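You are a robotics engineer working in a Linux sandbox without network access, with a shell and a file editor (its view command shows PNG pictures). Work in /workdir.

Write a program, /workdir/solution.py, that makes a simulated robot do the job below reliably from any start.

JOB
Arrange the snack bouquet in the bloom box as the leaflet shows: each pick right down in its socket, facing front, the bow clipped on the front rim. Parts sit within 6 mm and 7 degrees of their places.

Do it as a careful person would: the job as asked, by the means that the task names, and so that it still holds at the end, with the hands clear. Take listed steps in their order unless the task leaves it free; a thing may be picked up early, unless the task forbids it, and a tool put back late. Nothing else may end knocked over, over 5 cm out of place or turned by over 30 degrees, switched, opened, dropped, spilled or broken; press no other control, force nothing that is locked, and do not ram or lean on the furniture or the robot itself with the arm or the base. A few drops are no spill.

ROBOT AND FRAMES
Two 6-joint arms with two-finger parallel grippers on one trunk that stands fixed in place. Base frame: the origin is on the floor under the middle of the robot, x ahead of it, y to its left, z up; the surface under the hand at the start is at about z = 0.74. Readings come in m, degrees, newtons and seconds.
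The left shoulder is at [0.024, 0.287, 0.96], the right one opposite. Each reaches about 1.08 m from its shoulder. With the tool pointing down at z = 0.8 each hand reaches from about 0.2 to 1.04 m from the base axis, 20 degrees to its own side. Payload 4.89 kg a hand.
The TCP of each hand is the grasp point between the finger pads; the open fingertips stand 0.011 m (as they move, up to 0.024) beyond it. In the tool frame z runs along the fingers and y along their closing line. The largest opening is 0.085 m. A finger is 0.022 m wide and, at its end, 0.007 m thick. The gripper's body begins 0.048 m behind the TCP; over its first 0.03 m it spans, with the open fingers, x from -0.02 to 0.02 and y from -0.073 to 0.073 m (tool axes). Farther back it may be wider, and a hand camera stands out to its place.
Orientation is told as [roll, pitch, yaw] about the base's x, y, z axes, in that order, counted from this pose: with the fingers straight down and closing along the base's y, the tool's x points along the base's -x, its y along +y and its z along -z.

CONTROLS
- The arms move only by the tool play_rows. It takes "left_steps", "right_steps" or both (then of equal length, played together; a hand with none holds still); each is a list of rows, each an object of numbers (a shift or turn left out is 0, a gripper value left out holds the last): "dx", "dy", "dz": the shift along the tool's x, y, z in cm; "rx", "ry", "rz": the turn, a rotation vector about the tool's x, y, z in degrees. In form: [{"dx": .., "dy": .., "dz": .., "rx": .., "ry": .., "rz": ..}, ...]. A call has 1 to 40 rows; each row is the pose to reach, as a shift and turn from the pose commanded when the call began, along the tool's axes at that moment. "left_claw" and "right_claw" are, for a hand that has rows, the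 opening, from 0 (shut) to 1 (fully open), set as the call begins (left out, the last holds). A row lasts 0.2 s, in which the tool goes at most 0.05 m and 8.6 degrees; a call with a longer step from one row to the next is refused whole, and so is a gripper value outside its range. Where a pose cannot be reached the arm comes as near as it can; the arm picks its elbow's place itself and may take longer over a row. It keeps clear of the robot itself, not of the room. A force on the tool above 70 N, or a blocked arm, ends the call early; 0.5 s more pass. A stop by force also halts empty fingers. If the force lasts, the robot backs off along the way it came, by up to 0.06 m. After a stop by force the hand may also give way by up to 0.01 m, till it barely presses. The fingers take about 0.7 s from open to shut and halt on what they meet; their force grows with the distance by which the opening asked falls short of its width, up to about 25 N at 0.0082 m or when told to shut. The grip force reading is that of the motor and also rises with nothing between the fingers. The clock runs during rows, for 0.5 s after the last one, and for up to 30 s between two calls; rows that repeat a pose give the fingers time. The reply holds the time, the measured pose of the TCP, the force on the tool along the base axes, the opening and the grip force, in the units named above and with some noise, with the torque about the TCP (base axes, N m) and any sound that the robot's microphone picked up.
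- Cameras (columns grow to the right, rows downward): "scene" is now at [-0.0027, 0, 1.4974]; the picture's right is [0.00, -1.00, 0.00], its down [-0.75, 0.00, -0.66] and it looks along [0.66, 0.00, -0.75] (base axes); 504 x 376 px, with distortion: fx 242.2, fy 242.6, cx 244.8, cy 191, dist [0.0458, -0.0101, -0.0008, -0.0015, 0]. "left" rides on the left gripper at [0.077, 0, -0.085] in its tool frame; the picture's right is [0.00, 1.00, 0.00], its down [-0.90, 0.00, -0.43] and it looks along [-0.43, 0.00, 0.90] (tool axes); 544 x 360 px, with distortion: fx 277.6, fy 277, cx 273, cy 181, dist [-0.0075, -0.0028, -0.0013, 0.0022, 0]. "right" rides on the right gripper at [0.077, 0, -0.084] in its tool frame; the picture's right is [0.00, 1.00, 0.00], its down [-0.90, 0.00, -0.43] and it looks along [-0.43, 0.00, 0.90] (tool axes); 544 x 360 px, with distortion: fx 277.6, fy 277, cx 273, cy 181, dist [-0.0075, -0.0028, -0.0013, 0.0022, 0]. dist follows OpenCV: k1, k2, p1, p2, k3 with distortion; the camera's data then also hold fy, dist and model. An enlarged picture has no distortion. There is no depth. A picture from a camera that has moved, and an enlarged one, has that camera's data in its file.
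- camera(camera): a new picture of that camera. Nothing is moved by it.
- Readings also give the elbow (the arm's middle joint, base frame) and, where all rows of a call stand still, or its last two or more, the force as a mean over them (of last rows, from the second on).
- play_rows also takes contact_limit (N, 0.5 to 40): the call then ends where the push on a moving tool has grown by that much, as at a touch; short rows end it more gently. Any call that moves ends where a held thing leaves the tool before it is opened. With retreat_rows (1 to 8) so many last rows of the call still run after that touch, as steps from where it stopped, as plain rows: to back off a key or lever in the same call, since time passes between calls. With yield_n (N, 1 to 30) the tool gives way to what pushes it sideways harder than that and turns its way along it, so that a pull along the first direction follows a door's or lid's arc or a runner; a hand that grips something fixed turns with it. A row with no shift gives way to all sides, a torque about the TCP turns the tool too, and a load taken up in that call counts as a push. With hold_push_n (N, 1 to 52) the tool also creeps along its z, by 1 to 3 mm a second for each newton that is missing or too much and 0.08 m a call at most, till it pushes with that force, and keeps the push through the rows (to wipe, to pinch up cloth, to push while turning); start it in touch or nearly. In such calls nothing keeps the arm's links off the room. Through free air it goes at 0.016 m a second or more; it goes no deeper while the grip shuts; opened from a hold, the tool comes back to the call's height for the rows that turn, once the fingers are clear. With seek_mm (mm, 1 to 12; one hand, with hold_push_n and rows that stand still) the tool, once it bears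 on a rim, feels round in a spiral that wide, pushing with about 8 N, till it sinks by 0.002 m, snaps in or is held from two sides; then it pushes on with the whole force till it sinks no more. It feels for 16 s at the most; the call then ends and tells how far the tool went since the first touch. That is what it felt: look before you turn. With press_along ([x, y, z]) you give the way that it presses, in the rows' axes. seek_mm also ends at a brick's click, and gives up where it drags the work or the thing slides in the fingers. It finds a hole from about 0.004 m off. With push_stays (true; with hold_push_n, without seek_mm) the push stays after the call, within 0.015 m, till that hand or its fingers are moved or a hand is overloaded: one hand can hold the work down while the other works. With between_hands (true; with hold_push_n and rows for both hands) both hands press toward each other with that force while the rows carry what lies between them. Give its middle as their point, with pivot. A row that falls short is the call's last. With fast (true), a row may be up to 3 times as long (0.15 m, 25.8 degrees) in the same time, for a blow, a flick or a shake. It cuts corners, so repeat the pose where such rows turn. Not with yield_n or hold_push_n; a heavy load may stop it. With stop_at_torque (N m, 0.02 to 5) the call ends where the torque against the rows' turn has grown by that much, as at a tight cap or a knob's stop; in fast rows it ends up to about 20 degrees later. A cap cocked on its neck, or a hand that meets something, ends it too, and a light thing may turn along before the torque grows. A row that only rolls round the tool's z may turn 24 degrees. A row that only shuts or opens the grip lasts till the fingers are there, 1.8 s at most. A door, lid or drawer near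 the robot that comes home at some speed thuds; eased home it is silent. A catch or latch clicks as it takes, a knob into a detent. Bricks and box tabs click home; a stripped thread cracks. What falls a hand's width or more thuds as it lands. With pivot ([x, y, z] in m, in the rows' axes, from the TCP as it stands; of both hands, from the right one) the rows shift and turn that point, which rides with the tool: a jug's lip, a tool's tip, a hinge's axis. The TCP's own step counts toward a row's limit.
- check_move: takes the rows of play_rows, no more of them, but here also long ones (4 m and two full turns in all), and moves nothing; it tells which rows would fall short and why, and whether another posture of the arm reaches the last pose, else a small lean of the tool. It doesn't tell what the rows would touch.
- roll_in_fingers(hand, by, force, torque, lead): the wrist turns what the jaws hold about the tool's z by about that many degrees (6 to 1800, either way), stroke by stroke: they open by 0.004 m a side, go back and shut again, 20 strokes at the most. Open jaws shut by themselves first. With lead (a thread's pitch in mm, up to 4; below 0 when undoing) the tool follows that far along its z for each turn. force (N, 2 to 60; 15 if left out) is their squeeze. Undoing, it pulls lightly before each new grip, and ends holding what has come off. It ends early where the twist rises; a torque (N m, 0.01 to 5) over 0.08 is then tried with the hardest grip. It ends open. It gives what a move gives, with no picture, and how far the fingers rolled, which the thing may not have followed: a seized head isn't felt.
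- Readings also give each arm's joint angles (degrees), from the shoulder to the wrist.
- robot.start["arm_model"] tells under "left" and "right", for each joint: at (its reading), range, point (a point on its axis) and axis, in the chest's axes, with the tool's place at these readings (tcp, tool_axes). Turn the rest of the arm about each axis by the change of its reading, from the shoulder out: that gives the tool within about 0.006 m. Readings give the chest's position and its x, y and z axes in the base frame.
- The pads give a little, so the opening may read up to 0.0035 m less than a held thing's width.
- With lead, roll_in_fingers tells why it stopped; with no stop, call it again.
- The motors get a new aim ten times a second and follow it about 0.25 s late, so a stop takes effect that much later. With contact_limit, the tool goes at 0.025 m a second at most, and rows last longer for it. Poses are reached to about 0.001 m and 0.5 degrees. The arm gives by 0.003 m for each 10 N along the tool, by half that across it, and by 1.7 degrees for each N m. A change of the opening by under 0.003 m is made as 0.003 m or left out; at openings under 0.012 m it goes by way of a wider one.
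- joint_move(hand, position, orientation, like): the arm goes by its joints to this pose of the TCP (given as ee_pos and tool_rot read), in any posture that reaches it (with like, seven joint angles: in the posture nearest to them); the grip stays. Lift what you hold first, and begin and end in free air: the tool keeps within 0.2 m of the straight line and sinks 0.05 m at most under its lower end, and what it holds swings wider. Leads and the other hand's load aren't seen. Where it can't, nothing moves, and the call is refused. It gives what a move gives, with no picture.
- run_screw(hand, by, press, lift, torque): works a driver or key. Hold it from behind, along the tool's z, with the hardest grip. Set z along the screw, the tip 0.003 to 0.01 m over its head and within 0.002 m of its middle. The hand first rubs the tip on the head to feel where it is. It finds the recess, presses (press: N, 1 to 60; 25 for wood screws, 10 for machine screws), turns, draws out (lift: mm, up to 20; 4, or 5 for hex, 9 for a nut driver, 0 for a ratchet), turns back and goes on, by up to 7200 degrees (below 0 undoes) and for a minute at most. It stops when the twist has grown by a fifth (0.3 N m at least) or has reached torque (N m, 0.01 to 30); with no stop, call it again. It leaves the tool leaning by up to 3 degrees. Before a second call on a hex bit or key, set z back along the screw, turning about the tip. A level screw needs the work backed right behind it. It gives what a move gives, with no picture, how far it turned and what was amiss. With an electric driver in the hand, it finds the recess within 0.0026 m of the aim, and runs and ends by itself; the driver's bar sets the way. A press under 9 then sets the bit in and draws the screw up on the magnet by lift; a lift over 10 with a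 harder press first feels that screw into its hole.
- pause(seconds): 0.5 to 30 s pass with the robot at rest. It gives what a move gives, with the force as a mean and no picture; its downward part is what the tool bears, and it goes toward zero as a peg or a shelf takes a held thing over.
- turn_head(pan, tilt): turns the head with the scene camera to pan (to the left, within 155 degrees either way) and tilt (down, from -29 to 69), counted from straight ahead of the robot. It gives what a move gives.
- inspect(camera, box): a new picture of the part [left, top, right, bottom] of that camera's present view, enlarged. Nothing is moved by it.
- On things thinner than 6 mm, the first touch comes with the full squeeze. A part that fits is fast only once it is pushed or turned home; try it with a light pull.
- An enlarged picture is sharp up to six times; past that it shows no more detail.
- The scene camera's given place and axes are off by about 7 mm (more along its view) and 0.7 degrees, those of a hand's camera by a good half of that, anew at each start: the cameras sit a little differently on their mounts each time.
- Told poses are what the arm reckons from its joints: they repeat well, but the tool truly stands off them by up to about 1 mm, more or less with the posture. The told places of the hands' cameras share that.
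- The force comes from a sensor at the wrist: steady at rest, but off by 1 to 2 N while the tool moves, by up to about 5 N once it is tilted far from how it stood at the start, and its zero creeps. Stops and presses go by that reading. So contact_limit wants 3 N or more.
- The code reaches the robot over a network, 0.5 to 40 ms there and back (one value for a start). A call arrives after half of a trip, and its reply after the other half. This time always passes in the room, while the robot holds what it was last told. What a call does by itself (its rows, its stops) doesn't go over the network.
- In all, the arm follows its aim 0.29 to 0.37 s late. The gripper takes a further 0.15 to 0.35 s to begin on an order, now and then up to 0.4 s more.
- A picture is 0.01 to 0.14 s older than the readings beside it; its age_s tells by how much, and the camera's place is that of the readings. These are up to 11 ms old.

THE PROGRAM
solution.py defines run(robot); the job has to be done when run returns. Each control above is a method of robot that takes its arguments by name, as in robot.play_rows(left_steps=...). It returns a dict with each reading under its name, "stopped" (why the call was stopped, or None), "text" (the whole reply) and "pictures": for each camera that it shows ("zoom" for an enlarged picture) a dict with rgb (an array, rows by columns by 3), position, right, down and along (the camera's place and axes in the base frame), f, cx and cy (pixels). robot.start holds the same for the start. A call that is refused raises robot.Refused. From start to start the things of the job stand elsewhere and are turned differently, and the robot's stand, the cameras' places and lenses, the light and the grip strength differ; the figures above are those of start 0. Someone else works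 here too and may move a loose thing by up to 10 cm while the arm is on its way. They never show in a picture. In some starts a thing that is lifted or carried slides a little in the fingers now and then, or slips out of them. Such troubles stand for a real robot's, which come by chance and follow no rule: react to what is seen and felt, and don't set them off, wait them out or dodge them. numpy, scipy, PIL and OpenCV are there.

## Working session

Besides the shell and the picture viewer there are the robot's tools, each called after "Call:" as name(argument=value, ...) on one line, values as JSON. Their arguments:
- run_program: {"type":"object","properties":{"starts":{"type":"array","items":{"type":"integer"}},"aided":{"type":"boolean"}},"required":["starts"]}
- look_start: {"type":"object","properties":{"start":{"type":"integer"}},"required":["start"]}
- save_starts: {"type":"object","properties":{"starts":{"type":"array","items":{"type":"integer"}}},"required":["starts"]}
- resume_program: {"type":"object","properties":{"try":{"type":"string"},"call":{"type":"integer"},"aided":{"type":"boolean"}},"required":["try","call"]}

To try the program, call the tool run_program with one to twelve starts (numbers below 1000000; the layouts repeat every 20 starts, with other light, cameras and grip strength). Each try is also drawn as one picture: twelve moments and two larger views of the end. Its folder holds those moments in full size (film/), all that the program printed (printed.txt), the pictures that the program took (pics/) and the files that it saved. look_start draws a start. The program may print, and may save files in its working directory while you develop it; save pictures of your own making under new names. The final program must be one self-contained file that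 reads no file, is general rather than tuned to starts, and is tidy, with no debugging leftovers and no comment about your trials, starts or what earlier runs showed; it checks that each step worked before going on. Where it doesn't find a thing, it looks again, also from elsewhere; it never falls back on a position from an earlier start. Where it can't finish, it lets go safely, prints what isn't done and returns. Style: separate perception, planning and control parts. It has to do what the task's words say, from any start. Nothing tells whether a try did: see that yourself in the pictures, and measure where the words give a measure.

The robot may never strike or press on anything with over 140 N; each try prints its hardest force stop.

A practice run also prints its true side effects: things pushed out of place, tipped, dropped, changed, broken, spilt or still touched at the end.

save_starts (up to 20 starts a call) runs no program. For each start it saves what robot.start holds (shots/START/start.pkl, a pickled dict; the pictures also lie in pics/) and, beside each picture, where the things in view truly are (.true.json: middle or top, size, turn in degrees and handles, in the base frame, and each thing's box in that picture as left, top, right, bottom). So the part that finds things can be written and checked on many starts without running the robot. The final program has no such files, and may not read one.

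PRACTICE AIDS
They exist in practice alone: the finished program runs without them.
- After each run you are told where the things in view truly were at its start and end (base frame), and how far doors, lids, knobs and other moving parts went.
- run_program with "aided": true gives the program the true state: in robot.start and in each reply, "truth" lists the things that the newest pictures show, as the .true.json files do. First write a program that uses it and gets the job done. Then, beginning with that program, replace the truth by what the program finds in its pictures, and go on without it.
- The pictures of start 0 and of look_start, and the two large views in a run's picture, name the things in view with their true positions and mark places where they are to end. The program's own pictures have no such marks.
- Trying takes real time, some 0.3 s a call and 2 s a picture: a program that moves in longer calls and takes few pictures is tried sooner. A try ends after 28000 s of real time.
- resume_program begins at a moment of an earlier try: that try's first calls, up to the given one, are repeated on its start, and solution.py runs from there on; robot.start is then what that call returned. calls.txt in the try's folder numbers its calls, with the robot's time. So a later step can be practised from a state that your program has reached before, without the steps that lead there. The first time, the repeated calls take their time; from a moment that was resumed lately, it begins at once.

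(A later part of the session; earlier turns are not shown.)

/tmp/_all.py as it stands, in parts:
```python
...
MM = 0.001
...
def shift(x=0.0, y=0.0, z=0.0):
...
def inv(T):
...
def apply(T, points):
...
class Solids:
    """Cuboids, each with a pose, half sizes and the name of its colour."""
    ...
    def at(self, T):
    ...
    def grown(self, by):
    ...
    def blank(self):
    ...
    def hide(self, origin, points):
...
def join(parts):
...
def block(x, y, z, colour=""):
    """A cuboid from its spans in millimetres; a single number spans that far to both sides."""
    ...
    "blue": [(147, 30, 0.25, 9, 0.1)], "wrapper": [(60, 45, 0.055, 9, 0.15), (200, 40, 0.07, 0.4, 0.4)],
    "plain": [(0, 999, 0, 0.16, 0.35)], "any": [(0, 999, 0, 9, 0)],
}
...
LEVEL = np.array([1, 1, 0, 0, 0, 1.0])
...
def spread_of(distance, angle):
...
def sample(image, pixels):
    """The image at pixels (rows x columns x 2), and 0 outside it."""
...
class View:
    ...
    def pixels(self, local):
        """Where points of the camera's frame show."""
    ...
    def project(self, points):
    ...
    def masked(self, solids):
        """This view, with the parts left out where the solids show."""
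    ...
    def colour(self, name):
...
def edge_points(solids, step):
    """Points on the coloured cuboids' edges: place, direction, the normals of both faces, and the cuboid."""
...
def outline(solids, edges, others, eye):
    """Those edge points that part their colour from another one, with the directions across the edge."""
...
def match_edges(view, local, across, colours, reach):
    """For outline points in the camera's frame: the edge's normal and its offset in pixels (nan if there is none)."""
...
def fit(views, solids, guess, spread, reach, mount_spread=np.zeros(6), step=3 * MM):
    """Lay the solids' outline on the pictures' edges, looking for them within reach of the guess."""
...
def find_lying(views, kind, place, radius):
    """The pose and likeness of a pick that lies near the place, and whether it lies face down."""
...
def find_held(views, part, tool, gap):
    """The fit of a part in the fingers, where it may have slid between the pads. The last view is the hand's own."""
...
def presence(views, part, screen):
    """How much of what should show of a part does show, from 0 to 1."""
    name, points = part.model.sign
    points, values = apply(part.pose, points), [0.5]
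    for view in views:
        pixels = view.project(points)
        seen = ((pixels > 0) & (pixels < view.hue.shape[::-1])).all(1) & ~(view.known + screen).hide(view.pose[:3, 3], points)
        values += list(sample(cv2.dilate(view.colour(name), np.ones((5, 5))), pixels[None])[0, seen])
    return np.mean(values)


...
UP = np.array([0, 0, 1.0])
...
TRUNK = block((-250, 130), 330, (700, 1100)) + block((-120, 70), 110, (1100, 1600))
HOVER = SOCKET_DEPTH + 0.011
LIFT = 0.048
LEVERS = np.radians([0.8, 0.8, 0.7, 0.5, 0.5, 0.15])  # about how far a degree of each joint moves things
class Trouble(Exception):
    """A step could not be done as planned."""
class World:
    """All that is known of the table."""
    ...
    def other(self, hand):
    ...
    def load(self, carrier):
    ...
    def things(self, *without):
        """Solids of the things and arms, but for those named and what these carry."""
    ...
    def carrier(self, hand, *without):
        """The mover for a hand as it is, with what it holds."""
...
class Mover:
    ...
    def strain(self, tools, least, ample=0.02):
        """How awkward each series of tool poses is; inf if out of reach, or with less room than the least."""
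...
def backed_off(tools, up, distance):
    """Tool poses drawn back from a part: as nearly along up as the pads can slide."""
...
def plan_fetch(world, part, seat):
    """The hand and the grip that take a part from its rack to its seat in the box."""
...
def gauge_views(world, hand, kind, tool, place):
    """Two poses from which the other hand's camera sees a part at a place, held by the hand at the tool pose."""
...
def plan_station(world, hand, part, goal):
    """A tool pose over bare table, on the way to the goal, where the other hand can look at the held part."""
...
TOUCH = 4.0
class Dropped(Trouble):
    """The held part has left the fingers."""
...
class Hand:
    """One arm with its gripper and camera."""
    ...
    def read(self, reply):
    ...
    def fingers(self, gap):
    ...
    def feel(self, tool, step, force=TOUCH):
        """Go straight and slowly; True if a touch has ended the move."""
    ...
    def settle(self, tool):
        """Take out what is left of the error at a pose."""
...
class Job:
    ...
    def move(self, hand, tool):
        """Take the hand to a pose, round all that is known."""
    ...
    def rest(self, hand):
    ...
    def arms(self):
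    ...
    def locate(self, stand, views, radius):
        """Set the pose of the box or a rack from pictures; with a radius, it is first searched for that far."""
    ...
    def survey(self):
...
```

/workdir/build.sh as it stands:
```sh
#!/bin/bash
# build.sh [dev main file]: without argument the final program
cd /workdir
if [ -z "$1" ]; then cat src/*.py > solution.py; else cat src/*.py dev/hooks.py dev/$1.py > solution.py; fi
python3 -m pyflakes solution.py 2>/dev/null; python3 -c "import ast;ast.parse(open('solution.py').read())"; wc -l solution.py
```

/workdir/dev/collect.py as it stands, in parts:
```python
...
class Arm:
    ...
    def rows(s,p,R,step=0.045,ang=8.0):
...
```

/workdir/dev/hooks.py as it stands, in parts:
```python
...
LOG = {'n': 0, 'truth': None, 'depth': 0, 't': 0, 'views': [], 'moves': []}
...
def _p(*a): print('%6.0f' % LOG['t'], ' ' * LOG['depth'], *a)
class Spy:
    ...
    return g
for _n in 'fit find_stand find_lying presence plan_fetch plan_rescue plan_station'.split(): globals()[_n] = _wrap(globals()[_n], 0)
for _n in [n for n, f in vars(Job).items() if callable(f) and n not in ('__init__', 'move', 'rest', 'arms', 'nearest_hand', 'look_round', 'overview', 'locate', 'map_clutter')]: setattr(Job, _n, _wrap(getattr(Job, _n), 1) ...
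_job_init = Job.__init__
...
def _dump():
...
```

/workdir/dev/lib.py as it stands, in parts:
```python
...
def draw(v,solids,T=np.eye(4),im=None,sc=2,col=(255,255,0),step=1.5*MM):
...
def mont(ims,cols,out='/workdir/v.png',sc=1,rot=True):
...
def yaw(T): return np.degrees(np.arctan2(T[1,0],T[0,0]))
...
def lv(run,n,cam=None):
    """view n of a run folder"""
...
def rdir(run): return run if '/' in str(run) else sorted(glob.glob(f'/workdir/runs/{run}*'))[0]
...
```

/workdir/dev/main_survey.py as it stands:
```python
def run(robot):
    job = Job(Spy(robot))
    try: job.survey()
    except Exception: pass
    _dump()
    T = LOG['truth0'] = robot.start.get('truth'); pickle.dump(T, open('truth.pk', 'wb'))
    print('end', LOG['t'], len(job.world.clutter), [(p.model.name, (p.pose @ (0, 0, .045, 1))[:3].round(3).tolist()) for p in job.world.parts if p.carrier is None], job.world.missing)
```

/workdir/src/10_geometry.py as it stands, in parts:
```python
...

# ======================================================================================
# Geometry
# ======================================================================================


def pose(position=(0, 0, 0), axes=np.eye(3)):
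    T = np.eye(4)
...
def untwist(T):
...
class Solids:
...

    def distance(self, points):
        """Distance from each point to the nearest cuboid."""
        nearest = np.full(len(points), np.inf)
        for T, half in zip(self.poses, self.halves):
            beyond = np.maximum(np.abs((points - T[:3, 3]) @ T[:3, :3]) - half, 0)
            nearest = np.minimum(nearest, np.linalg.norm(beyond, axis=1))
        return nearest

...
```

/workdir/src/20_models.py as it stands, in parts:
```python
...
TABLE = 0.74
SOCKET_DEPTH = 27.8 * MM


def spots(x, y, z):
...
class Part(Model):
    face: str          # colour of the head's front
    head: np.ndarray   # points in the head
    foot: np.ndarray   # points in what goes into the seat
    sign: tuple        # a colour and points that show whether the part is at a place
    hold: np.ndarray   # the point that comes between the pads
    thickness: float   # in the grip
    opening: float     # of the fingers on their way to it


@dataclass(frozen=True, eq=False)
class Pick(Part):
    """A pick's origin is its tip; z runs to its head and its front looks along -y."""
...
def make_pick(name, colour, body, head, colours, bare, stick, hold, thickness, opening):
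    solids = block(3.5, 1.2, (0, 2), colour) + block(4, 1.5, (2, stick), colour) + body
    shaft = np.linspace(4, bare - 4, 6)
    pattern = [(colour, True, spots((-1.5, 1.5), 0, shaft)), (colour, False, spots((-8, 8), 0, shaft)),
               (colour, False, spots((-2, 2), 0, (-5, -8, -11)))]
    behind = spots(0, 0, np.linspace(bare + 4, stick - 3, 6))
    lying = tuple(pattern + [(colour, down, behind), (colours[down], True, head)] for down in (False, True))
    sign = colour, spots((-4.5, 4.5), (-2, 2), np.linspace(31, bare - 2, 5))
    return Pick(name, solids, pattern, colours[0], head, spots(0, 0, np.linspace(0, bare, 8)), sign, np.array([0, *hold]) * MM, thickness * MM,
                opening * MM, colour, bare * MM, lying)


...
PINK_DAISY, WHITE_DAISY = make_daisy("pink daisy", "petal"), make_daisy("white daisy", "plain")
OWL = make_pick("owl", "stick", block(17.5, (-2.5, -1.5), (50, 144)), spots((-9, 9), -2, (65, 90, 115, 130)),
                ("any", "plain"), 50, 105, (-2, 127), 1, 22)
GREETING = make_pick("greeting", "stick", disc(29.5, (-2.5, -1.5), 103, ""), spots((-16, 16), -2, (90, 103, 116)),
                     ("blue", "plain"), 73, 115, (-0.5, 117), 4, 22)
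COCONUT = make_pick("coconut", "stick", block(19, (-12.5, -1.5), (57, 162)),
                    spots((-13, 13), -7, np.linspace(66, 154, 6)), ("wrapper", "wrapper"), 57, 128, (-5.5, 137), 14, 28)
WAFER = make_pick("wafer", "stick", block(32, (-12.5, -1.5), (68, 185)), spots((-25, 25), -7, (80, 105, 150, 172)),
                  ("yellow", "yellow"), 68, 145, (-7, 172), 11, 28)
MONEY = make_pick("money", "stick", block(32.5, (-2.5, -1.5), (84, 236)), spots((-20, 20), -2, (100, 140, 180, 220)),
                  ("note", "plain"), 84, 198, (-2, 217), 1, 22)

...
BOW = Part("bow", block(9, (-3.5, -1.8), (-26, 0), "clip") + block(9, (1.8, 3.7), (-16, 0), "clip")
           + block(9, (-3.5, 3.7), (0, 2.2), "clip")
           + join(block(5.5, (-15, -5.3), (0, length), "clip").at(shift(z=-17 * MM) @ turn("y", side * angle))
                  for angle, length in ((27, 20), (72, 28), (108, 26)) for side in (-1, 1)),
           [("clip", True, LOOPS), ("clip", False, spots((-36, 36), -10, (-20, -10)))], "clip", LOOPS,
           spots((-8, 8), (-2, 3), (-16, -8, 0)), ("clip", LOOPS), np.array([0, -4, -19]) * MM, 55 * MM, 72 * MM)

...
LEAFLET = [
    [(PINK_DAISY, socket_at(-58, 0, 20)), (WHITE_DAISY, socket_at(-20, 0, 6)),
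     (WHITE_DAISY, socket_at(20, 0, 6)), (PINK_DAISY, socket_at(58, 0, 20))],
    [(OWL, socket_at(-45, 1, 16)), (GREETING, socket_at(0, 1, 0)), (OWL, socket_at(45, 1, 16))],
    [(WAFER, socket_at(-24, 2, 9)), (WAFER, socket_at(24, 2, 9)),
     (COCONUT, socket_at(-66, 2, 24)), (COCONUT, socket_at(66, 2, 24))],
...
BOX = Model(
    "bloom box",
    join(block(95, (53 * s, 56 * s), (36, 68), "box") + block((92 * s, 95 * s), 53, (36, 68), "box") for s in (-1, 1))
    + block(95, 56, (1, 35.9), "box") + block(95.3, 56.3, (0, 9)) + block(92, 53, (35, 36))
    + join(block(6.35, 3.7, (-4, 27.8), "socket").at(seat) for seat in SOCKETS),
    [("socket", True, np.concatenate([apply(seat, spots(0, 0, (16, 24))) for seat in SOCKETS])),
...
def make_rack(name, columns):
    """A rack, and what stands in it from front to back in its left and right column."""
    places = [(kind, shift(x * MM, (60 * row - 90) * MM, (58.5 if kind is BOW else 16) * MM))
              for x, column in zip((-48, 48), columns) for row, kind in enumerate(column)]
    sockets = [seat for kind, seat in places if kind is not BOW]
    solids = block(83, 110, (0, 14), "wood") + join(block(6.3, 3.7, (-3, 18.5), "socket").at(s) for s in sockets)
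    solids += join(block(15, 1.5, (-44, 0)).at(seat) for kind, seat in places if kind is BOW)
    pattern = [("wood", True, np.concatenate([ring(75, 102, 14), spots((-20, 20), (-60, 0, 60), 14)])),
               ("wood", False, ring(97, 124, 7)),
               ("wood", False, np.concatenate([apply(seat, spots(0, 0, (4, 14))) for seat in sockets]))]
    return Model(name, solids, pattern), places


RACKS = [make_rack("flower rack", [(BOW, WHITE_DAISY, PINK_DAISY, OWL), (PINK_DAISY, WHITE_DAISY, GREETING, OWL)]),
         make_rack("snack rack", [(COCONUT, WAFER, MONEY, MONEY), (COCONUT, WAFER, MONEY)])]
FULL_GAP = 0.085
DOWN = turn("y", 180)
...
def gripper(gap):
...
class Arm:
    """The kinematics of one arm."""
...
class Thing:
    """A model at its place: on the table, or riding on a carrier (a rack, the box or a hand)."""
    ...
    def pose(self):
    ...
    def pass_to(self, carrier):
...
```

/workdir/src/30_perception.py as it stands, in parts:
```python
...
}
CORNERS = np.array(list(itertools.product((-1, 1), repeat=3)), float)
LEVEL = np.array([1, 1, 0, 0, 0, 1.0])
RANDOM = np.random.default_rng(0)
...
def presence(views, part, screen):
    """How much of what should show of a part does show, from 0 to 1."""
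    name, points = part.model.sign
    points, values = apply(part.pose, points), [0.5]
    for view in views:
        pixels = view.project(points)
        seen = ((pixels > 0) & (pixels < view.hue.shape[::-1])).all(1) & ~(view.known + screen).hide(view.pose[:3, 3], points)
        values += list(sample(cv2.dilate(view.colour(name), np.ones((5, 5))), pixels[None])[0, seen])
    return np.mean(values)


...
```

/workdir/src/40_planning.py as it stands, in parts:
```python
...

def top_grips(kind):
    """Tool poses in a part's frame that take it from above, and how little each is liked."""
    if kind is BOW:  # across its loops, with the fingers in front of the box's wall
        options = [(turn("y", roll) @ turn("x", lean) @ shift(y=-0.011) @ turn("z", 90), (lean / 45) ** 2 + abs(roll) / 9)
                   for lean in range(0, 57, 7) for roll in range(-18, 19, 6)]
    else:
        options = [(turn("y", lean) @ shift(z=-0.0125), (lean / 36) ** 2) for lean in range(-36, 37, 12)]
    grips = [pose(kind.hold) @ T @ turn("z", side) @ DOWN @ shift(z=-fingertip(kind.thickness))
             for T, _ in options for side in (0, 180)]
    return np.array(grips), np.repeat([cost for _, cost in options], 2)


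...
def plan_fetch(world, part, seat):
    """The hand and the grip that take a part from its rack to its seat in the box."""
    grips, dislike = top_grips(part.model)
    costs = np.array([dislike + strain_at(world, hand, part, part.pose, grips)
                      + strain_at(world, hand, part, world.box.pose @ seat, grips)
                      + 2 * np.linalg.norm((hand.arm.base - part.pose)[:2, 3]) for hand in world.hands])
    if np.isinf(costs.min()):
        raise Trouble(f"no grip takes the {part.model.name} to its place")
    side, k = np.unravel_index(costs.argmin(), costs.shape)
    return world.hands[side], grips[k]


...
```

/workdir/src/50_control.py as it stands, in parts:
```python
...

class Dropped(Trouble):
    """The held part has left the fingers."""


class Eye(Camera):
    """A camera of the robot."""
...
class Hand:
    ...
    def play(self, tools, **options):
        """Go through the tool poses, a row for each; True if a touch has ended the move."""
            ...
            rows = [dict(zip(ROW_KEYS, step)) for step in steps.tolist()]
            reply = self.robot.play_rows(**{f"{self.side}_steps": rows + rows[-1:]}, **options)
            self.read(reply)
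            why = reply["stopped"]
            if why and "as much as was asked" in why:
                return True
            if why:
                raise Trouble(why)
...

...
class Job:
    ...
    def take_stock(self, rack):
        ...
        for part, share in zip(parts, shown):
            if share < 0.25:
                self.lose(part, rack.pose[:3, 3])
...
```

```bash
cd /workdir && cat >> dev/lib.py <<'E'
KINDS={k.name:k for k in (PINK_DAISY,WHITE_DAISY,OWL,GREETING,COCONUT,WAFER,MONEY,BOW,BOX,RACKS[0][0],RACKS[1][0])}
class H:
    def __init__(s,side,p=None,gap=.085):
        s.side=side;s.arm=Arm(side);s.gap=gap;s.home=shift(.4,.62*s.arm.sign,1.12)@DOWN;s.pose=s.home if p is None else p
    solids=Hand.solids
def world_of(w,hands=None,clutter=None):
    W=World([H(k,*(hands[k] if hands else ())) for k in ('left','right')]);by={h.side:h for h in W.hands};by[None]=None
    for n,T,c in w['things']:
        t=Thing(KINDS[n],T,by[c])
        if n=='bloom box':W.box=by[n]=t
        elif 'rack' in n:W.racks.append(t);by[n]=t
        else:W.parts.append(t)
    W.bare=w['bare'];W.missing=[(KINDS[n],p) for n,p in w['missing']]
    W.clutter=Solids() if clutter is None else Solids(*clutter,['']*len(clutter[1]))
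    return W
def endw(run):
    e=pickle.load(open(rdir(run)+'/end.pk','rb'));return world_of(e['world'],None,e['clutter'])
E
cat > /tmp/a.py <<'E'
import sys;sys.path.insert(0,'/workdir/dev')
from lib import *
W=endw('010');ims=[]
for n in range(20,26):
    v=lv('010',n);ims.append(draw(v,W.things(*W.hands),sc=1.5,step=4*MM))
mont(ims,3,sc=.75)
E
python3 /tmp/a.py
```

```text
(no output)
```

View /workdir/v.png

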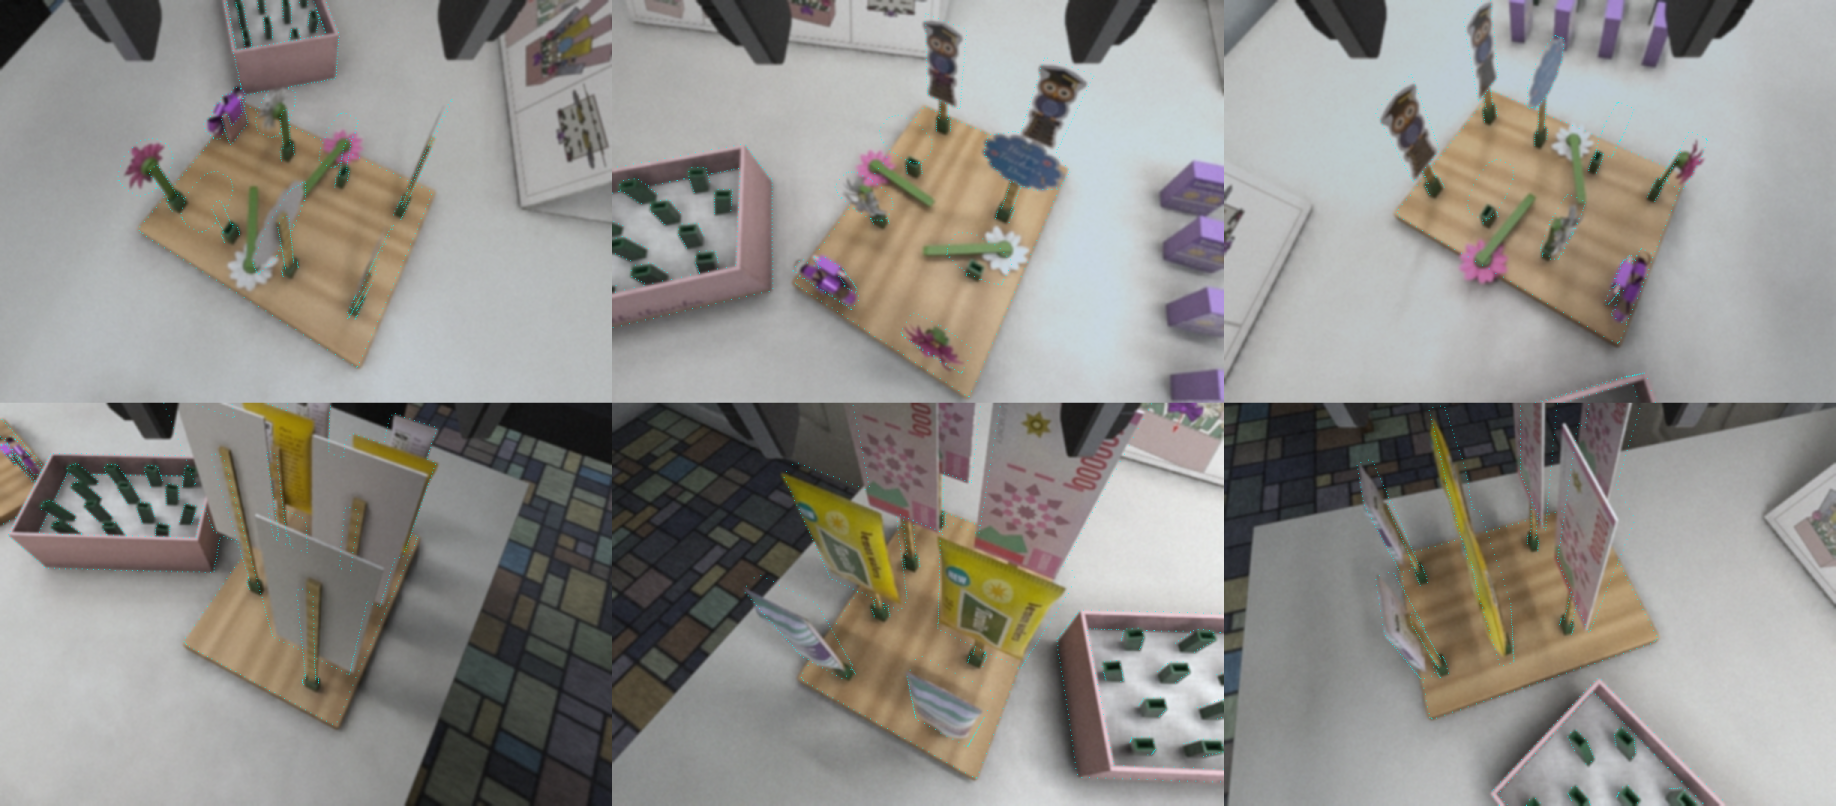

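```bash
cd /workdir && cat >> dev/lib.py <<'E'
def resid(v,solids,T,im=None,sc=2,reach=3,step=3*MM):
    """draws matched edge points: green <1px, yellow else, red none; returns im, list"""
    if im is None:im=cv2.resize(np.clip(v.image*180,0,255).astype(np.uint8)[:,:,::-1],None,fx=sc,fy=sc,interpolation=cv2.INTER_CUBIC)
    cam=inv(T)@v.pose;P,A,C=outline(solids,edge_points(solids,step),v.known.at(inv(T)),cam[:3,3]);L=apply(inv(cam),P);u=v.pixels(L)
    k=((u>6)&(u<np.array(v.hue.shape[::-1])-7)).all(1);P,A,C,L,u=P[k],A[k],C[k],L[k],u[k]
    if not len(P): return im,(P,C,np.zeros(0))
    n,o=match_edges(v,L,A@cam[:3,:3],C,reach)
    for p,oo in zip((u+.5)*sc-.5,o):cv2.circle(im,(int(round(p[0])),int(round(p[1]))),1,(0,0,255) if np.isnan(oo) else (0,255,0) if abs(oo)<1 else (0,255,255) if oo>0 else (255,100,0),-1)
    return im,(P,C,o*L[:,2]/v.f*1000)
def crop(im,v,P,sc=2,m=10):
    u=v.project(P)*sc;a=np.clip(u.min(0)-m,0,None).astype(int);b=(u.max(0)+m).astype(int);return im[a[1]:b[1],a[0]:b[0]]
E
cat > /tmp/a.py <<'E'
import sys;sys.path.insert(0,'/workdir/dev')
from lib import *
W=endw('010');ims=[]
for n in (20,21,24,25):
    v=lv('010',n);R=W.racks[n>22]
    s=R.model.solids + join(part.model.solids.at(part.local) for part in W.load(R)).grown(0.002).blank()
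    im,_=resid(v,s,R.pose,sc=2.5);ims.append(crop(im,v,apply(R.pose,spots((-83,83),(-110,110),(0,30))),2.5))
mont(ims,2,sc=1)
E
python3 /tmp/a.py
```

```text
(no output)
```

View /workdir/v.png

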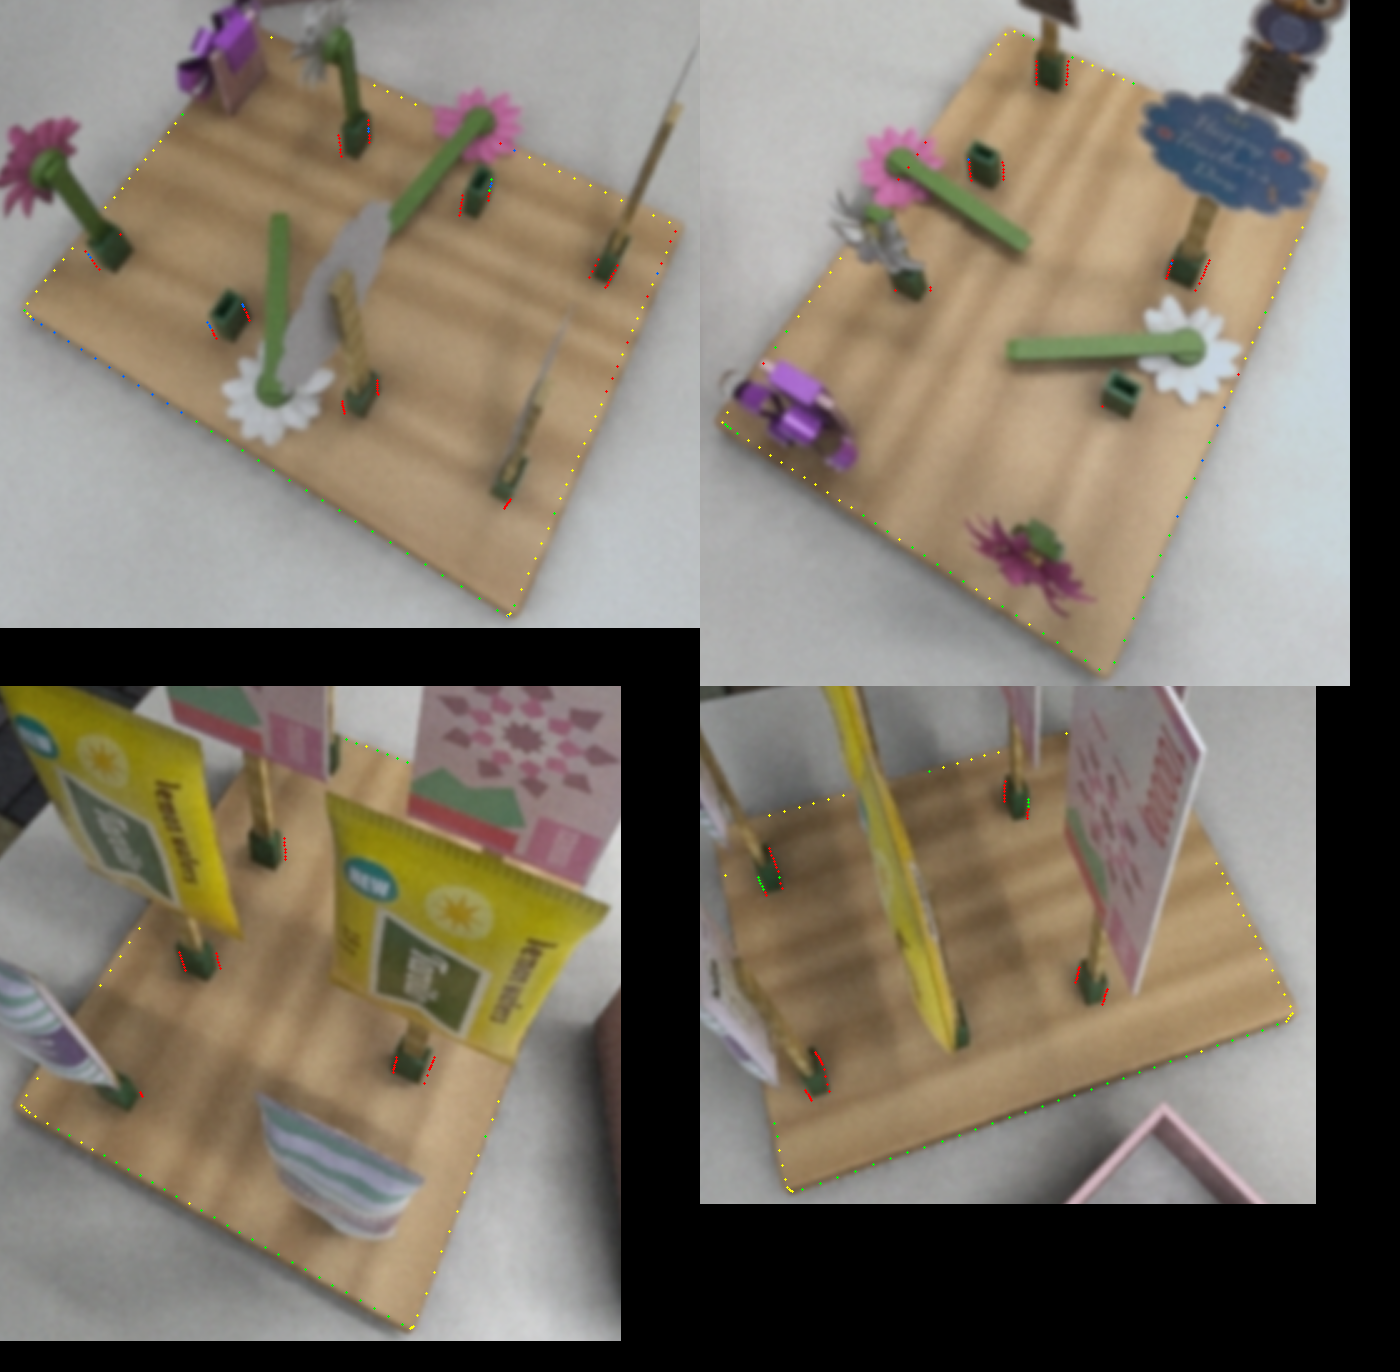

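```bash
cd /workdir && cat > /tmp/a.py <<'E'
import sys;sys.path.insert(0,'/workdir/dev')
from lib import *
W=endw('010')
for n in range(20,26):
    v=lv('010',n);R=W.racks[n>22]
    s=R.model.solids + join(part.model.solids.at(part.local) for part in W.load(R)).grown(0.002).blank()
    im,(P,C,o)=resid(v,s,R.pose,sc=1,reach=4);w=C=='wood'
    out=[]
    for a,h in((0,.083),(1,.11)):
        for sg in(-1,1):
            k=w&(abs(P[:,a]-sg*h)<1e-4)&np.isfinite(o)
            if k.sum()>3:out.append('%s%s z%.0f %.1f'%('-+'[sg>0],'xy'[a],np.median(P[k,2])*1000,np.median(o[k])))
    print(n,round(v.f),out)
    u=v.project(apply(R.pose,R.model.pattern[2][2])).round().astype(int);u=u[((u>0)&(u<(544,360))).all(1)][::2]
    print('   ',[(int(v.hue[b,a]%360),round(float(v.saturation[b,a]),2),round(float(v.image[b,a].max()),2)) for a,b in u])
E
python3 /tmp/a.py
```

```text
20 349 ['-x z14 2.7', '+x z0 0.5', '-y z14 1.3', '+y z14 1.8']
    [(244, 0.44, 0.31), (239, 0.51, 0.33), (236, 0.47, 0.35), (237, 0.47, 0.32), (244, 0.42, 0.31), (235, 0.31, 0.42), (262, 0.31, 0.49)]
21 346 ['-x z14 2.8', '+x z14 0.3', '-y z0 0.9', '+y z14 1.3']
    [(248, 0.4, 0.37), (255, 0.48, 0.28), (243, 0.51, 0.29), (289, 0.32, 0.38), (235, 0.37, 0.45), (239, 0.43, 0.32), (139, 0.41, 0.63)]
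22 352 ['-x z0 0.4', '+x z14 -0.2', '-y z14 0.9', '+y z14 1.8']
    [(234, 0.33, 0.32), (243, 0.35, 0.38), (250, 0.48, 0.3), (244, 0.46, 0.29), (250, 0.49, 0.28), (247, 0.47, 0.31), (248, 0.41, 0.32)]
23 365 ['-x z0 3.2', '+x z14 -0.7', '-y z9 2.2', '+y z0 0.7']
    [(344, 0.04, 0.62), (299, 0.04, 0.57), (275, 0.04, 0.63), (260, 0.3, 0.41), (278, 1.5, 0.62), (317, 0.03, 0.69), (239, 0.41, 0.37)]
24 347 ['-x z14 1.8', '+x z14 1.1', '-y z0 0.7', '+y z14 1.0']
    [(227, 0.45, 0.43), (242, 0.51, 0.31), (246, 0.48, 0.24), (306, 0.07, 0.67), (9, 0.06, 0.73), (245, 0.44, 0.34), (273, 1.04, 0.79)]
25 378 ['-x z14 2.0', '+x z0 0.7', '-y z14 1.3', '+y z14 2.5']
    [(221, 0.61, 0.35), (278, 1.08, 0.86), (231, 0.52, 0.35), (333, 0.05, 0.74), (232, 0.44, 0.43), (273, 0.64, 0.59), (238, 0.38, 0.43)]
```

```bash
cd /workdir && python3 - <<'E'
def sub(f,a,b):
    s=open(f).read();assert a in s,(f,a);open(f,'w').write(s.replace(a,b))
M,P,L,C=['src/%s.py'%n for n in('20_models','30_perception','40_planning','50_control')]
sub(M,'''    solids = block(83, 110, (0, 14), "wood") + join(block(6.3, 3.7, (-3, 18.5), "socket").at(s) for s in sockets)''','''    solids = block(84.2, 111.3, (0, 14), "wood") + join(block(6.3, 3.7, (-3, 18.5), "holder").at(s) for s in sockets)''')
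sub(M,'''    opening: float     # of the fingers on their way to it
''','''    opening: float     # of the fingers on their way to it
    way_in: np.ndarray  # poses that lead to the seat, in its frame
''')
sub(M,'''    return Pick(name, solids, pattern, colours[0], head, spots(0, 0, np.linspace(0, bare, 8)), sign, np.array([0, *hold]) * MM, thickness * MM,
                opening * MM, colour, bare * MM, lying)''','''    return Pick(name, solids, pattern, colours[0], head, spots(0, 0, np.linspace(0, bare, 8)), sign,
                np.array([0, *hold]) * MM, thickness * MM, opening * MM, np.array([shift(z=0.05), shift(z=0.036)]),
                colour, bare * MM, lying)''')
sub(M,'''np.array([0, -4, -19]) * MM, 55 * MM, 72 * MM)''','''np.array([0, -4, -19]) * MM, 55 * MM, 72 * MM,
           np.array([shift(0, -0.02, 0.021), shift(0, 0.0007, 0.02)]))''')
sub(M,'SOCKET_DEPTH = 27.8 * MM\n','')
sub(M,'("note", "plain"), 84, 198, (-2, 217), 1, 22)','("note", "plain"), 84, 198, (-2, 217), 1, 32)')
sub(M,'("any", "plain"), 50, 105, (-2, 127), 1, 22)','("any", "plain"), 50, 105, (-2, 127), 1, 24)')
sub(P,'''    "plain": [(0, 999''','''    "holder": [(228, 50, 0.16, 9, 0)], "plain": [(0, 999''')
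sub(P,'''    points, values = apply(part.pose, points), [0.5]
    for view in views:
        pixels = view.project(points)
        seen = ((pixels > 0) & (pixels < view.hue.shape[::-1])).all(1) & ~(view.known + screen).hide(view.pose[:3, 3], points)
        values += list(sample(cv2.dilate(view.colour(name), np.ones((5, 5))), pixels[None])[0, seen])
    return np.mean(values)''','''    points, shares = apply(part.pose, points), []
    for view in views:
        pixels = view.project(points)
        seen = ((pixels > 0) & (pixels < view.hue.shape[::-1])).all(1) & ~(view.known + screen).hide(view.pose[:3, 3], points)
        values = sample(cv2.dilate(view.colour(name), np.ones((5, 5))), pixels[None])[0, seen]
        shares.append(np.mean([1, *values]))
    return min(shares)''')
sub(L,'HOVER = SOCKET_DEPTH + 0.011\n','')
E
cat > /tmp/a.py <<'E'
import sys;sys.path.insert(0,'/workdir/dev')
from lib import *
W=endw('010')
for R,ns in zip(W.racks,((20,21,22),(23,24,25))):
    V=[lv('010',n) for n in ns]
    s=R.model.solids + join(part.model.solids.at(part.local) for part in W.load(R)).grown(0.002).blank()
    f=fit(V,s,R.pose,spread_of(0.003, 1) * LEVEL,.004);print(f.pose[:3,3]*1000,yaw(f.pose),f.share,f.count);R.local=f.pose
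    for p in W.load(R):print(p.model.name,[round(presence([v],p,W.things(*W.hands,p)),2) for v in V])
V=[lv('010',n) for n in (20,21,22)]
P=W.load(W.racks[0]);W.parts.remove(P[2]);W.parts.remove(P[5])
st=W.things(*W.hands);Vm=[v.masked(st[st.colours!='wood'].grown(.002)) for v in V];ims=[None]*3
for k in (PINK_DAISY,WHITE_DAISY):
    t=time.time();T,sc=find_lying(Vm,k,W.racks[0].pose[:3,3],.22);print(k.name,apply(T,[0,0,.045]),T[:3,1],T[:3,2],sc,time.time()-t)
    ims=[draw(v,k.solids,T,im,sc=2) for v,im in zip(V,ims)]
mont([crop(im,v,apply(W.racks[0].pose,spots((-83,83),(-110,110),(0,30)))) for im,v in zip(ims,V)],3)
E
python3 /tmp/a.py
```

```text
[ 652.31 -282.75  740.  ] -104.48394201751154 0.8597938144329897 417
bow [np.float64(0.99), np.float64(0.94), np.float64(0.94)]
white daisy [np.float64(0.76), np.float64(0.05), np.float64(0.89)]
pink daisy [np.float64(0.38), np.float64(0.17), np.float64(0.24)]
owl [np.float64(0.9), np.float64(0.44), np.float64(0.5)]
pink daisy [np.float64(0.9), np.float64(0.99), np.float64(0.37)]
white daisy [np.float64(0.28), np.float64(0.36), np.float64(0.29)]
greeting [np.float64(0.94), np.float64(0.79), np.float64(0.57)]
owl [np.float64(0.93), np.float64(0.33), np.float64(0.54)]
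[530.13 171.97 740.  ] -86.5380046125069 0.9304347826086956 321
coconut [np.float64(1.0), np.float64(0.25), np.float64(0.93)]
wafer [np.float64(1.0), np.float64(0.9), np.float64(1.0)]
money [np.float64(1.0), np.float64(0.79), np.float64(0.65)]
money [np.float64(0.91), np.float64(0.17), np.float64(1.0)]
coconut [np.float64(1.0), np.float64(0.05), np.float64(0.94)]
wafer [np.float64(0.46), np.float64(0.91), np.float64(0.96)]
money [np.float64(0.86), np.float64(1.0), np.float64(0.67)]
pink daisy [ 0.68 -0.23  0.77] [0. 0. 1.] [ 0.36  0.93 -0.  ] 0.6706171862692472 2.2292184829711914
white daisy [ 0.63 -0.32  0.77] [-0.06  0.02  1.  ] [ 0.3  -0.95  0.04] 0.7005769189889347 1.8586835861206055
```

```bash
cd /workdir && python3 - <<'E'
def sub(f,a,b):
    s=open(f).read();assert a in s,(f,a);open(f,'w').write(s.replace(a,b))
M,P,L,C=['src/%s.py'%n for n in('20_models','30_perception','40_planning','50_control')]
sub(P,'''        values = sample(cv2.dilate(view.colour(name), np.ones((5, 5))), pixels[None])[0, seen]
        shares.append(np.mean([1, *values]))
    return min(shares)''','''        if seen.sum() >= 4:
            shares.append(sample(cv2.dilate(view.colour(name), np.ones((5, 5))), pixels[None])[0, seen].mean())
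    return max(shares, default=1.0)''')
sub(P,'"""How much of what should show of a part does show, from 0 to 1."""','"""How much of what should show of a part does show in the best of the views, from 0 to 1."""')
sub(C,'if share < 0.25:','if share < 0.45:')
sub(C,'''class Dropped(Trouble):
    """The held part has left the fingers."""


''','')
sub(C,'''            reply = self.robot.play_rows(**{f"{self.side}_steps": rows + rows[-1:]}, **options)
''','''            try:
                reply = self.robot.play_rows(**{f"{self.side}_steps": rows + rows[-1:]}, **options)
            except self.robot.Refused as refusal:
                raise Trouble(str(refusal)) from refusal
''')
sub(L,'''    return world.hands[side], grips[k]
''','''    return costs.min(), world.hands[side], grips[k]
''')
sub(L,'''    if np.isinf(costs.min()):
        raise Trouble(f"no grip takes the {part.model.name} to its place")
''','')
sub(L,'"""The hand and the grip that take a part from its rack to its seat in the box."""','"""The cost, the hand and the grip that take a part from its rack to its seat in the box."""')
sub(L,'''def top_grips(kind):''','''def above(world, hand, tool, stand):
    """The tool pose raised until the hand and its load are over all that the stand carries."""
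    lowest = (gripper(hand.gap) + join(p.model.solids.at(p.local) for p in world.load(hand))).at(tool).corners()[:, 2].min()
    highest = join(thing.solids() for thing in [stand] + world.load(stand)).corners()[:, 2].max()
    for height in np.arange(max(highest + 0.02 - lowest, 0), -0.02, -0.02):
        raised = pose(UP * height) @ tool
        if np.isfinite(world.carrier(hand, world.other(hand)).strain(raised[None, None], 0.005)[0]):
            return raised
    return tool


def top_grips(kind):''')
G='src/10_geometry.py'
sub(G,'''    def distance(self, points):''','''    def corners(self):
        return apply(self.poses, CORNERS * self.halves[:, None]).reshape(-1, 3)

    def distance(self, points):''')
sub(P,'CORNERS = np.array(list(itertools.product((-1, 1), repeat=3)), float)\n','')
sub(G,'''# ======================================================================================


def pose(''','''# ======================================================================================

CORNERS = np.array(list(itertools.product((-1, 1), repeat=3)), float)


def pose(''')
open(C,'a').write('''
    def watch(self, hand, stand):
        """Set the pose of the box or a rack from where the hand is."""
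        known = self.world.things(stand, *self.hands) + self.arms() + join(p.solids() for p in self.world.load(hand)).grown(0.003)
        view = hand.view(stand.solids().corners(), 0.01, known)
        self.locate(stand, [view], 0)
        return view

    def gauge(self, hand, part):
        """Measure how the part sits in the fingers, with the cameras of both hands."""
        helper, kind = self.world.other(hand), part.model
        points, views = apply(part.pose, np.vstack([kind.foot, kind.head])), []
        for tool in gauge_views(self.world, hand, kind, hand.pose, part.pose):
            self.move(helper, tool)
            views.append(helper.view(points, 0.02, self.arms(), MM))
        views.append(hand.view(points, 0.02, self.arms()))
        found = find_held(views, part, hand.pose, hand.gap)
        if found.share < 0.4:
            raise Trouble(f"the {kind.name} is not to be seen in the hand")
        part.local = inv(hand.pose) @ found.pose

    # ---- handling ----

    def close_on(self, hand, part, width):
        hand.fingers(0)
        if not 0.4 * width < hand.gap < width + 0.006:
            raise Trouble(f"the fingers did not close on the {part.model.name}")

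    def take(self, hand, part, grip):
        """Draw a part out of its rack."""
        world, rack = self.world, part.carrier
        self.rest(world.other(hand))
        hand.fingers(FULL_GAP)
        self.move(hand, above(world, hand, part.pose @ grip, rack))
        self.watch(hand, rack)
        hand.fingers(part.model.opening)
        self.move(hand, backed_off(part.pose @ grip, UP, LIFT))
        if hand.feel(part.pose @ grip, 3 * MM):
            raise Trouble(f"the fingers met something on their way to the {part.model.name}")
        self.close_on(hand, part, part.model.thickness)
        part.pass_to(hand)
        hand.feel(pose(UP * LIFT) @ hand.pose, 4 * MM, 12)

    def set_in(self, hand, part, seat):
        """Take the held part to its seat and let it go there."""
        world, kind, box = self.world, part.model, self.world.box

        def tool(offset):
            return box.pose @ seat @ offset @ inv(part.local)

        self.move(hand, plan_station(world, hand, part, tool(kind.way_in[0])))
        self.gauge(hand, part)
        self.rest(world.other(hand))
        self.move(hand, above(world, hand, tool(kind.way_in[0]), box))
        self.watch(hand, box)
        self.move(hand, tool(kind.way_in[0]))
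        self.watch(hand, box)
        hand.feel(tool(kind.way_in[1]), 2 * MM)
        hand.settle(tool(kind.way_in[1]))
        hand.view(apply(part.pose, np.vstack([kind.foot, spots(0, 0, -30)])), 0.02, self.arms())
        hand.feel(tool(shift(0, kind.way_in[1][1, 3], -0.004)), MM)
        left = (inv(box.pose @ seat) @ part.pose)[2, 3]
        print("left", left)
        if left > 0.006:
            raise Trouble(f"the {kind.name} does not go in")
        hand.view(apply(part.pose, np.vstack([kind.foot, spots(0, 0, -30)])), 0.02, self.arms())
        hand.fingers(kind.opening)
        part.carrier, part.local = box, seat
        hand.feel(backed_off(hand.pose, part.pose[:3, 2], LIFT), 4 * MM)
        self.watch(hand, box)

    def place(self, kind, seat):
        world = self.world
        plans = [(*plan_fetch(world, part, seat), part) for part in world.parts
                 if part.model is kind and part.carrier in world.racks]
        cost, hand, grip, part = min(plans, key=lambda plan: plan[0])
        self.take(hand, part, grip)
        self.set_in(hand, part, seat)
''')
H='dev/hooks.py'
sub(H,"'fit find_stand find_lying presence plan_fetch plan_rescue plan_station'","'fit find_stand find_lying plan_rescue'")
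sub(H,"'overview', 'locate', 'map_clutter')","'overview', 'locate', 'map_clutter', 'watch', 'close_on', 'lose')")
open(H,'a').write('''_feel = Hand.feel
def _f(s, tool, step, force=TOUCH):
    r = _feel(s, tool, step, force)
    if r: _p('touch, left', untwist(inv(s.pose) @ tool)[:3] * 1000, 'F', LOG['last'][s.side + '_contact_force'], 'gap', s.gap)
    return r
Hand.feel = _f
_fingers = Hand.fingers
def _fi(s, gap):
    _fingers(s, gap)
    if gap == 0: _p('closed', s.side, s.gap * 1000, LOG['last'][s.side + '_finger_force'], LOG['last'][s.side + '_contact_force'])
Hand.fingers = _fi
_gauge = Job.gauge
def _g(s, hand, part):
    before = part.local; _gauge(s, hand, part); d = untwist(inv(before) @ part.local)
    _p('gauge moved', d[:3] * 1000, np.degrees(d[3:]), 'gap', hand.gap * 1000)
Job.gauge = _g
''')
open('dev/main_try.py','w').write('''def run(robot):
    job = Job(Spy(robot))
    try:
        job.survey(); _dump()
        for step in LEAFLET:
            for kind, seat in step: job.place(kind, seat); _dump()
    except Exception: traceback.print_exc()
    _dump()
''')
E
./build.sh main_try
```

```text
1451 solution.py
```

Call:
run_program(starts=[5], aided=true)

```text
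start 5: the program ran to its end; ended at 257 s after 98 calls; force stops 0; side effects: bq pink1 is still touched; picture: runs/011_start5/film.png
truly, at the start (base frame, m): bloom box middle [0.53, -0.046, 0.774], turned -155.0 degrees; pink daisy pick middle [0.516, -0.292, 0.801], turned -97.0 degrees; white daisy pick middle [0.587, -0.203, 0.801], turned -97.0 degrees; white daisy pick middle [0.576, -0.299, 0.801], turned -97.0 degrees; pink daisy pick middle [0.646, -0.21, 0.801], turned -97.0 degrees; owl pick middle [0.712, -0.218, 0.828], turned -97.0 degrees; greeting pick middle [0.641, -0.306, 0.823], turned -97.0 degrees; owl pick middle [0.701, -0.313, 0.828], turned -97.0 degrees; coconut pick middle [0.455, 0.25, 0.837], turned -95.0 degrees; wafer pick middle [0.514, 0.245, 0.848], turned -95.0 degrees; wafer pick middle [0.506, 0.149, 0.848], turned -95.0 degrees; coconut pick middle [0.447, 0.154, 0.837], turned -95.0 degrees; money pick middle [0.578, 0.24, 0.874], turned -95.0 degrees; money pick middle [0.57, 0.144, 0.874], turned -95.0 degrees; money pick middle [0.638, 0.235, 0.874], turned -95.0 degrees; clip-on bow middle [0.529, -0.196, 0.786], turned -97.0 degrees
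truly, at the end (base frame, m): bloom box middle [0.53, -0.046, 0.774], turned -155.0 degrees; pink daisy pick middle [0.583, 0.026, 0.834], turned -154.0 degrees; white daisy pick middle [0.587, -0.203, 0.801], turned -97.0 degrees; pink daisy pick middle [0.647, -0.21, 0.801], turned -97.0 degrees; owl pick middle [0.712, -0.218, 0.828], turned -97.0 degrees; coconut pick middle [0.455, 0.25, 0.837], turned -95.0 degrees; wafer pick middle [0.514, 0.245, 0.848], turned -95.0 degrees; wafer pick middle [0.506, 0.149, 0.848], turned -95.0 degrees; coconut pick middle [0.447, 0.154, 0.837], turned -95.0 degrees; money pick middle [0.578, 0.24, 0.874], turned -95.0 degrees; money pick middle [0.57, 0.144, 0.874], turned -95.0 degrees; money pick middle [0.638, 0.235, 0.874], turned -95.0 degrees; clip-on bow middle [0.528, -0.197, 0.786], turned -97.0 degrees; snack rack middle [0.549, 0.194, 0.759], turned -95.0 degrees; bouquet leaflet middle [0.878, -0.028, 0.873], turned -92.0 degrees; trimmings rack middle [0.619, -0.255, 0.77], turned -97.0 degrees
 77    fit v8-13 -> Fit([530.24 -45.47 740.  ] -155.1 sh 0.91 n 3416 mount [ 2.72 -0.2  -6.18  7.07 -1.29  0.02]) 
    77   calibrate right
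    77    route 5 0.15 0.0s [30. 30.]
   121    find_stand v14-19 bloom box -> (<[530. -48. 740.] -157> 0.144) 
   121    fit v14-19 -> Fit([530.32 -45.66 740.  ] -155.3 sh 0.91 n 3454 mount [ 3.38  4.02 -5.51 -1.94  2.56  0.04]) 
   121   take_stock flower rack
   146    find_stand v20-22 flower rack -> (<[ 618. -256.  740.] -95> 0.502) 
   146    fit v20-22 -> Fit([ 619.13 -255.9   740.  ] -96.8 sh 0.91 n 444) 
   146    find_missing v20-22
   146   take_stock snack rack
   174    find_stand v23-25 snack rack -> (<[544. 192. 740.] -94> 0.125) 
   174    fit v23-25 -> Fit([548.73 193.57 740.  ] -94.8 sh 0.91 n 364) 
   174    find_missing v23-25
   174  place pink daisy
   174   take right pink daisy
   187    fit v26-26 -> Fit([ 618.56 -256.38  740.  ] -96.8 sh 0.96 n 115) 
   197    closed right 7.5 42.4 [0.9, 1.0, 0.6]
   201   set_in right pink daisy
   208    gauge right pink daisy
   208     route 5 0.15 0.1s [30.   29.48]
   222     route 5 0.15 0.1s [29.02 30.  ]
   232     fit v27-28 -> Fit([379.44  40.53 830.92] -90.9 sh 0.84 n 98) 
   232     fit v27-29 -> Fit([379.24  40.99 831.16] -91.1 sh 0.90 n 124) 
   232    gauge moved [-1.17 -0.62  0.97] [ 0.3  -0.03 -1.07] gap 7.5
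   245    fit v30-30 -> Fit([530.22 -45.39 740.  ] -155.3 sh 0.82 n 362) 
   246    fit v31-31 -> Fit([530.23 -45.3  740.  ] -155.3 sh 0.84 n 368) 
   257    STOP call 98 stopped in row 24 (right hand): the force on the tool changed by as much as was asked; the commanded pose now lies on the row's line, as far along as 
   257    touch, left [ 0.05  0.01 19.  ] F [-1.2, -0.9, -0.9] gap 0.0075
left 0.015006210032872724
   257    EXC in set_in Trouble the pink daisy does not go in
   257   EXC in place Trouble the pink daisy does not go in
Traceback (most recent call last):
  File "solution.py", line 1449, in run
    for kind, seat in step: job.place(kind, seat); _dump()
                            ~~~~~~~~~^^^^^^^^^^^^
  File "solution.py", line 1403, in g
    try: r = f(*a, **k)
             ~^^^^^^^^^
  File "solution.py", line 1355, in place
    self.set_in(hand, part, seat)
    ~~~~~~~~~~~^^^^^^^^^^^^^^^^^^
  File "solution.py", line 1403, in g
    try: r = f(*a, **k)
             ~^^^^^^^^^
  File "solution.py", line 1342, in set_in
    raise Trouble(f"the {kind.name} does not go in")
<run_path>.Trouble: the pink daisy does not go in
```

```bash
cd /workdir && tail -5 runs/011_start5/calls.txt | cut -c1-600; cat > /tmp/a.py <<'E'
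import sys;sys.path.insert(0,'/workdir/dev')
from lib import *
W=endw('011');ims=[]
for n in (27,28,29,31,32):
    v=lv('011',n);w=world_of(v.raw['world'],v.raw['hands'])
    p=[p for p in w.parts if p.carrier in w.hands][0];p.local=[q for q in W.parts if q.carrier in W.hands][0].local
    ims.append(draw(v,p.solids()+W.box.solids(),sc=1.2,step=2*MM))
ims.append(cv2.resize(cv2.imread(sorted(glob.glob('runs/011_start5/film/*'))[-1]),(652,432))[::-1,::-1])
mont(ims,3)
E
python3 /tmp/a.py; ls runs/011_start5/film
```

```text
94 249.1 s play_rows
95 250.1 s play_rows
96 251.2 s play_rows
97 251.2 s inspect
98 256.6 s play_rows
00_0s.png
01_18s.png
02_35s.png
03_59s.png
04_70s.png
05_91s.png
06_106s.png
07_130s.png
08_152s.png
09_191s.png
10_220s.png
11_257s.png
```

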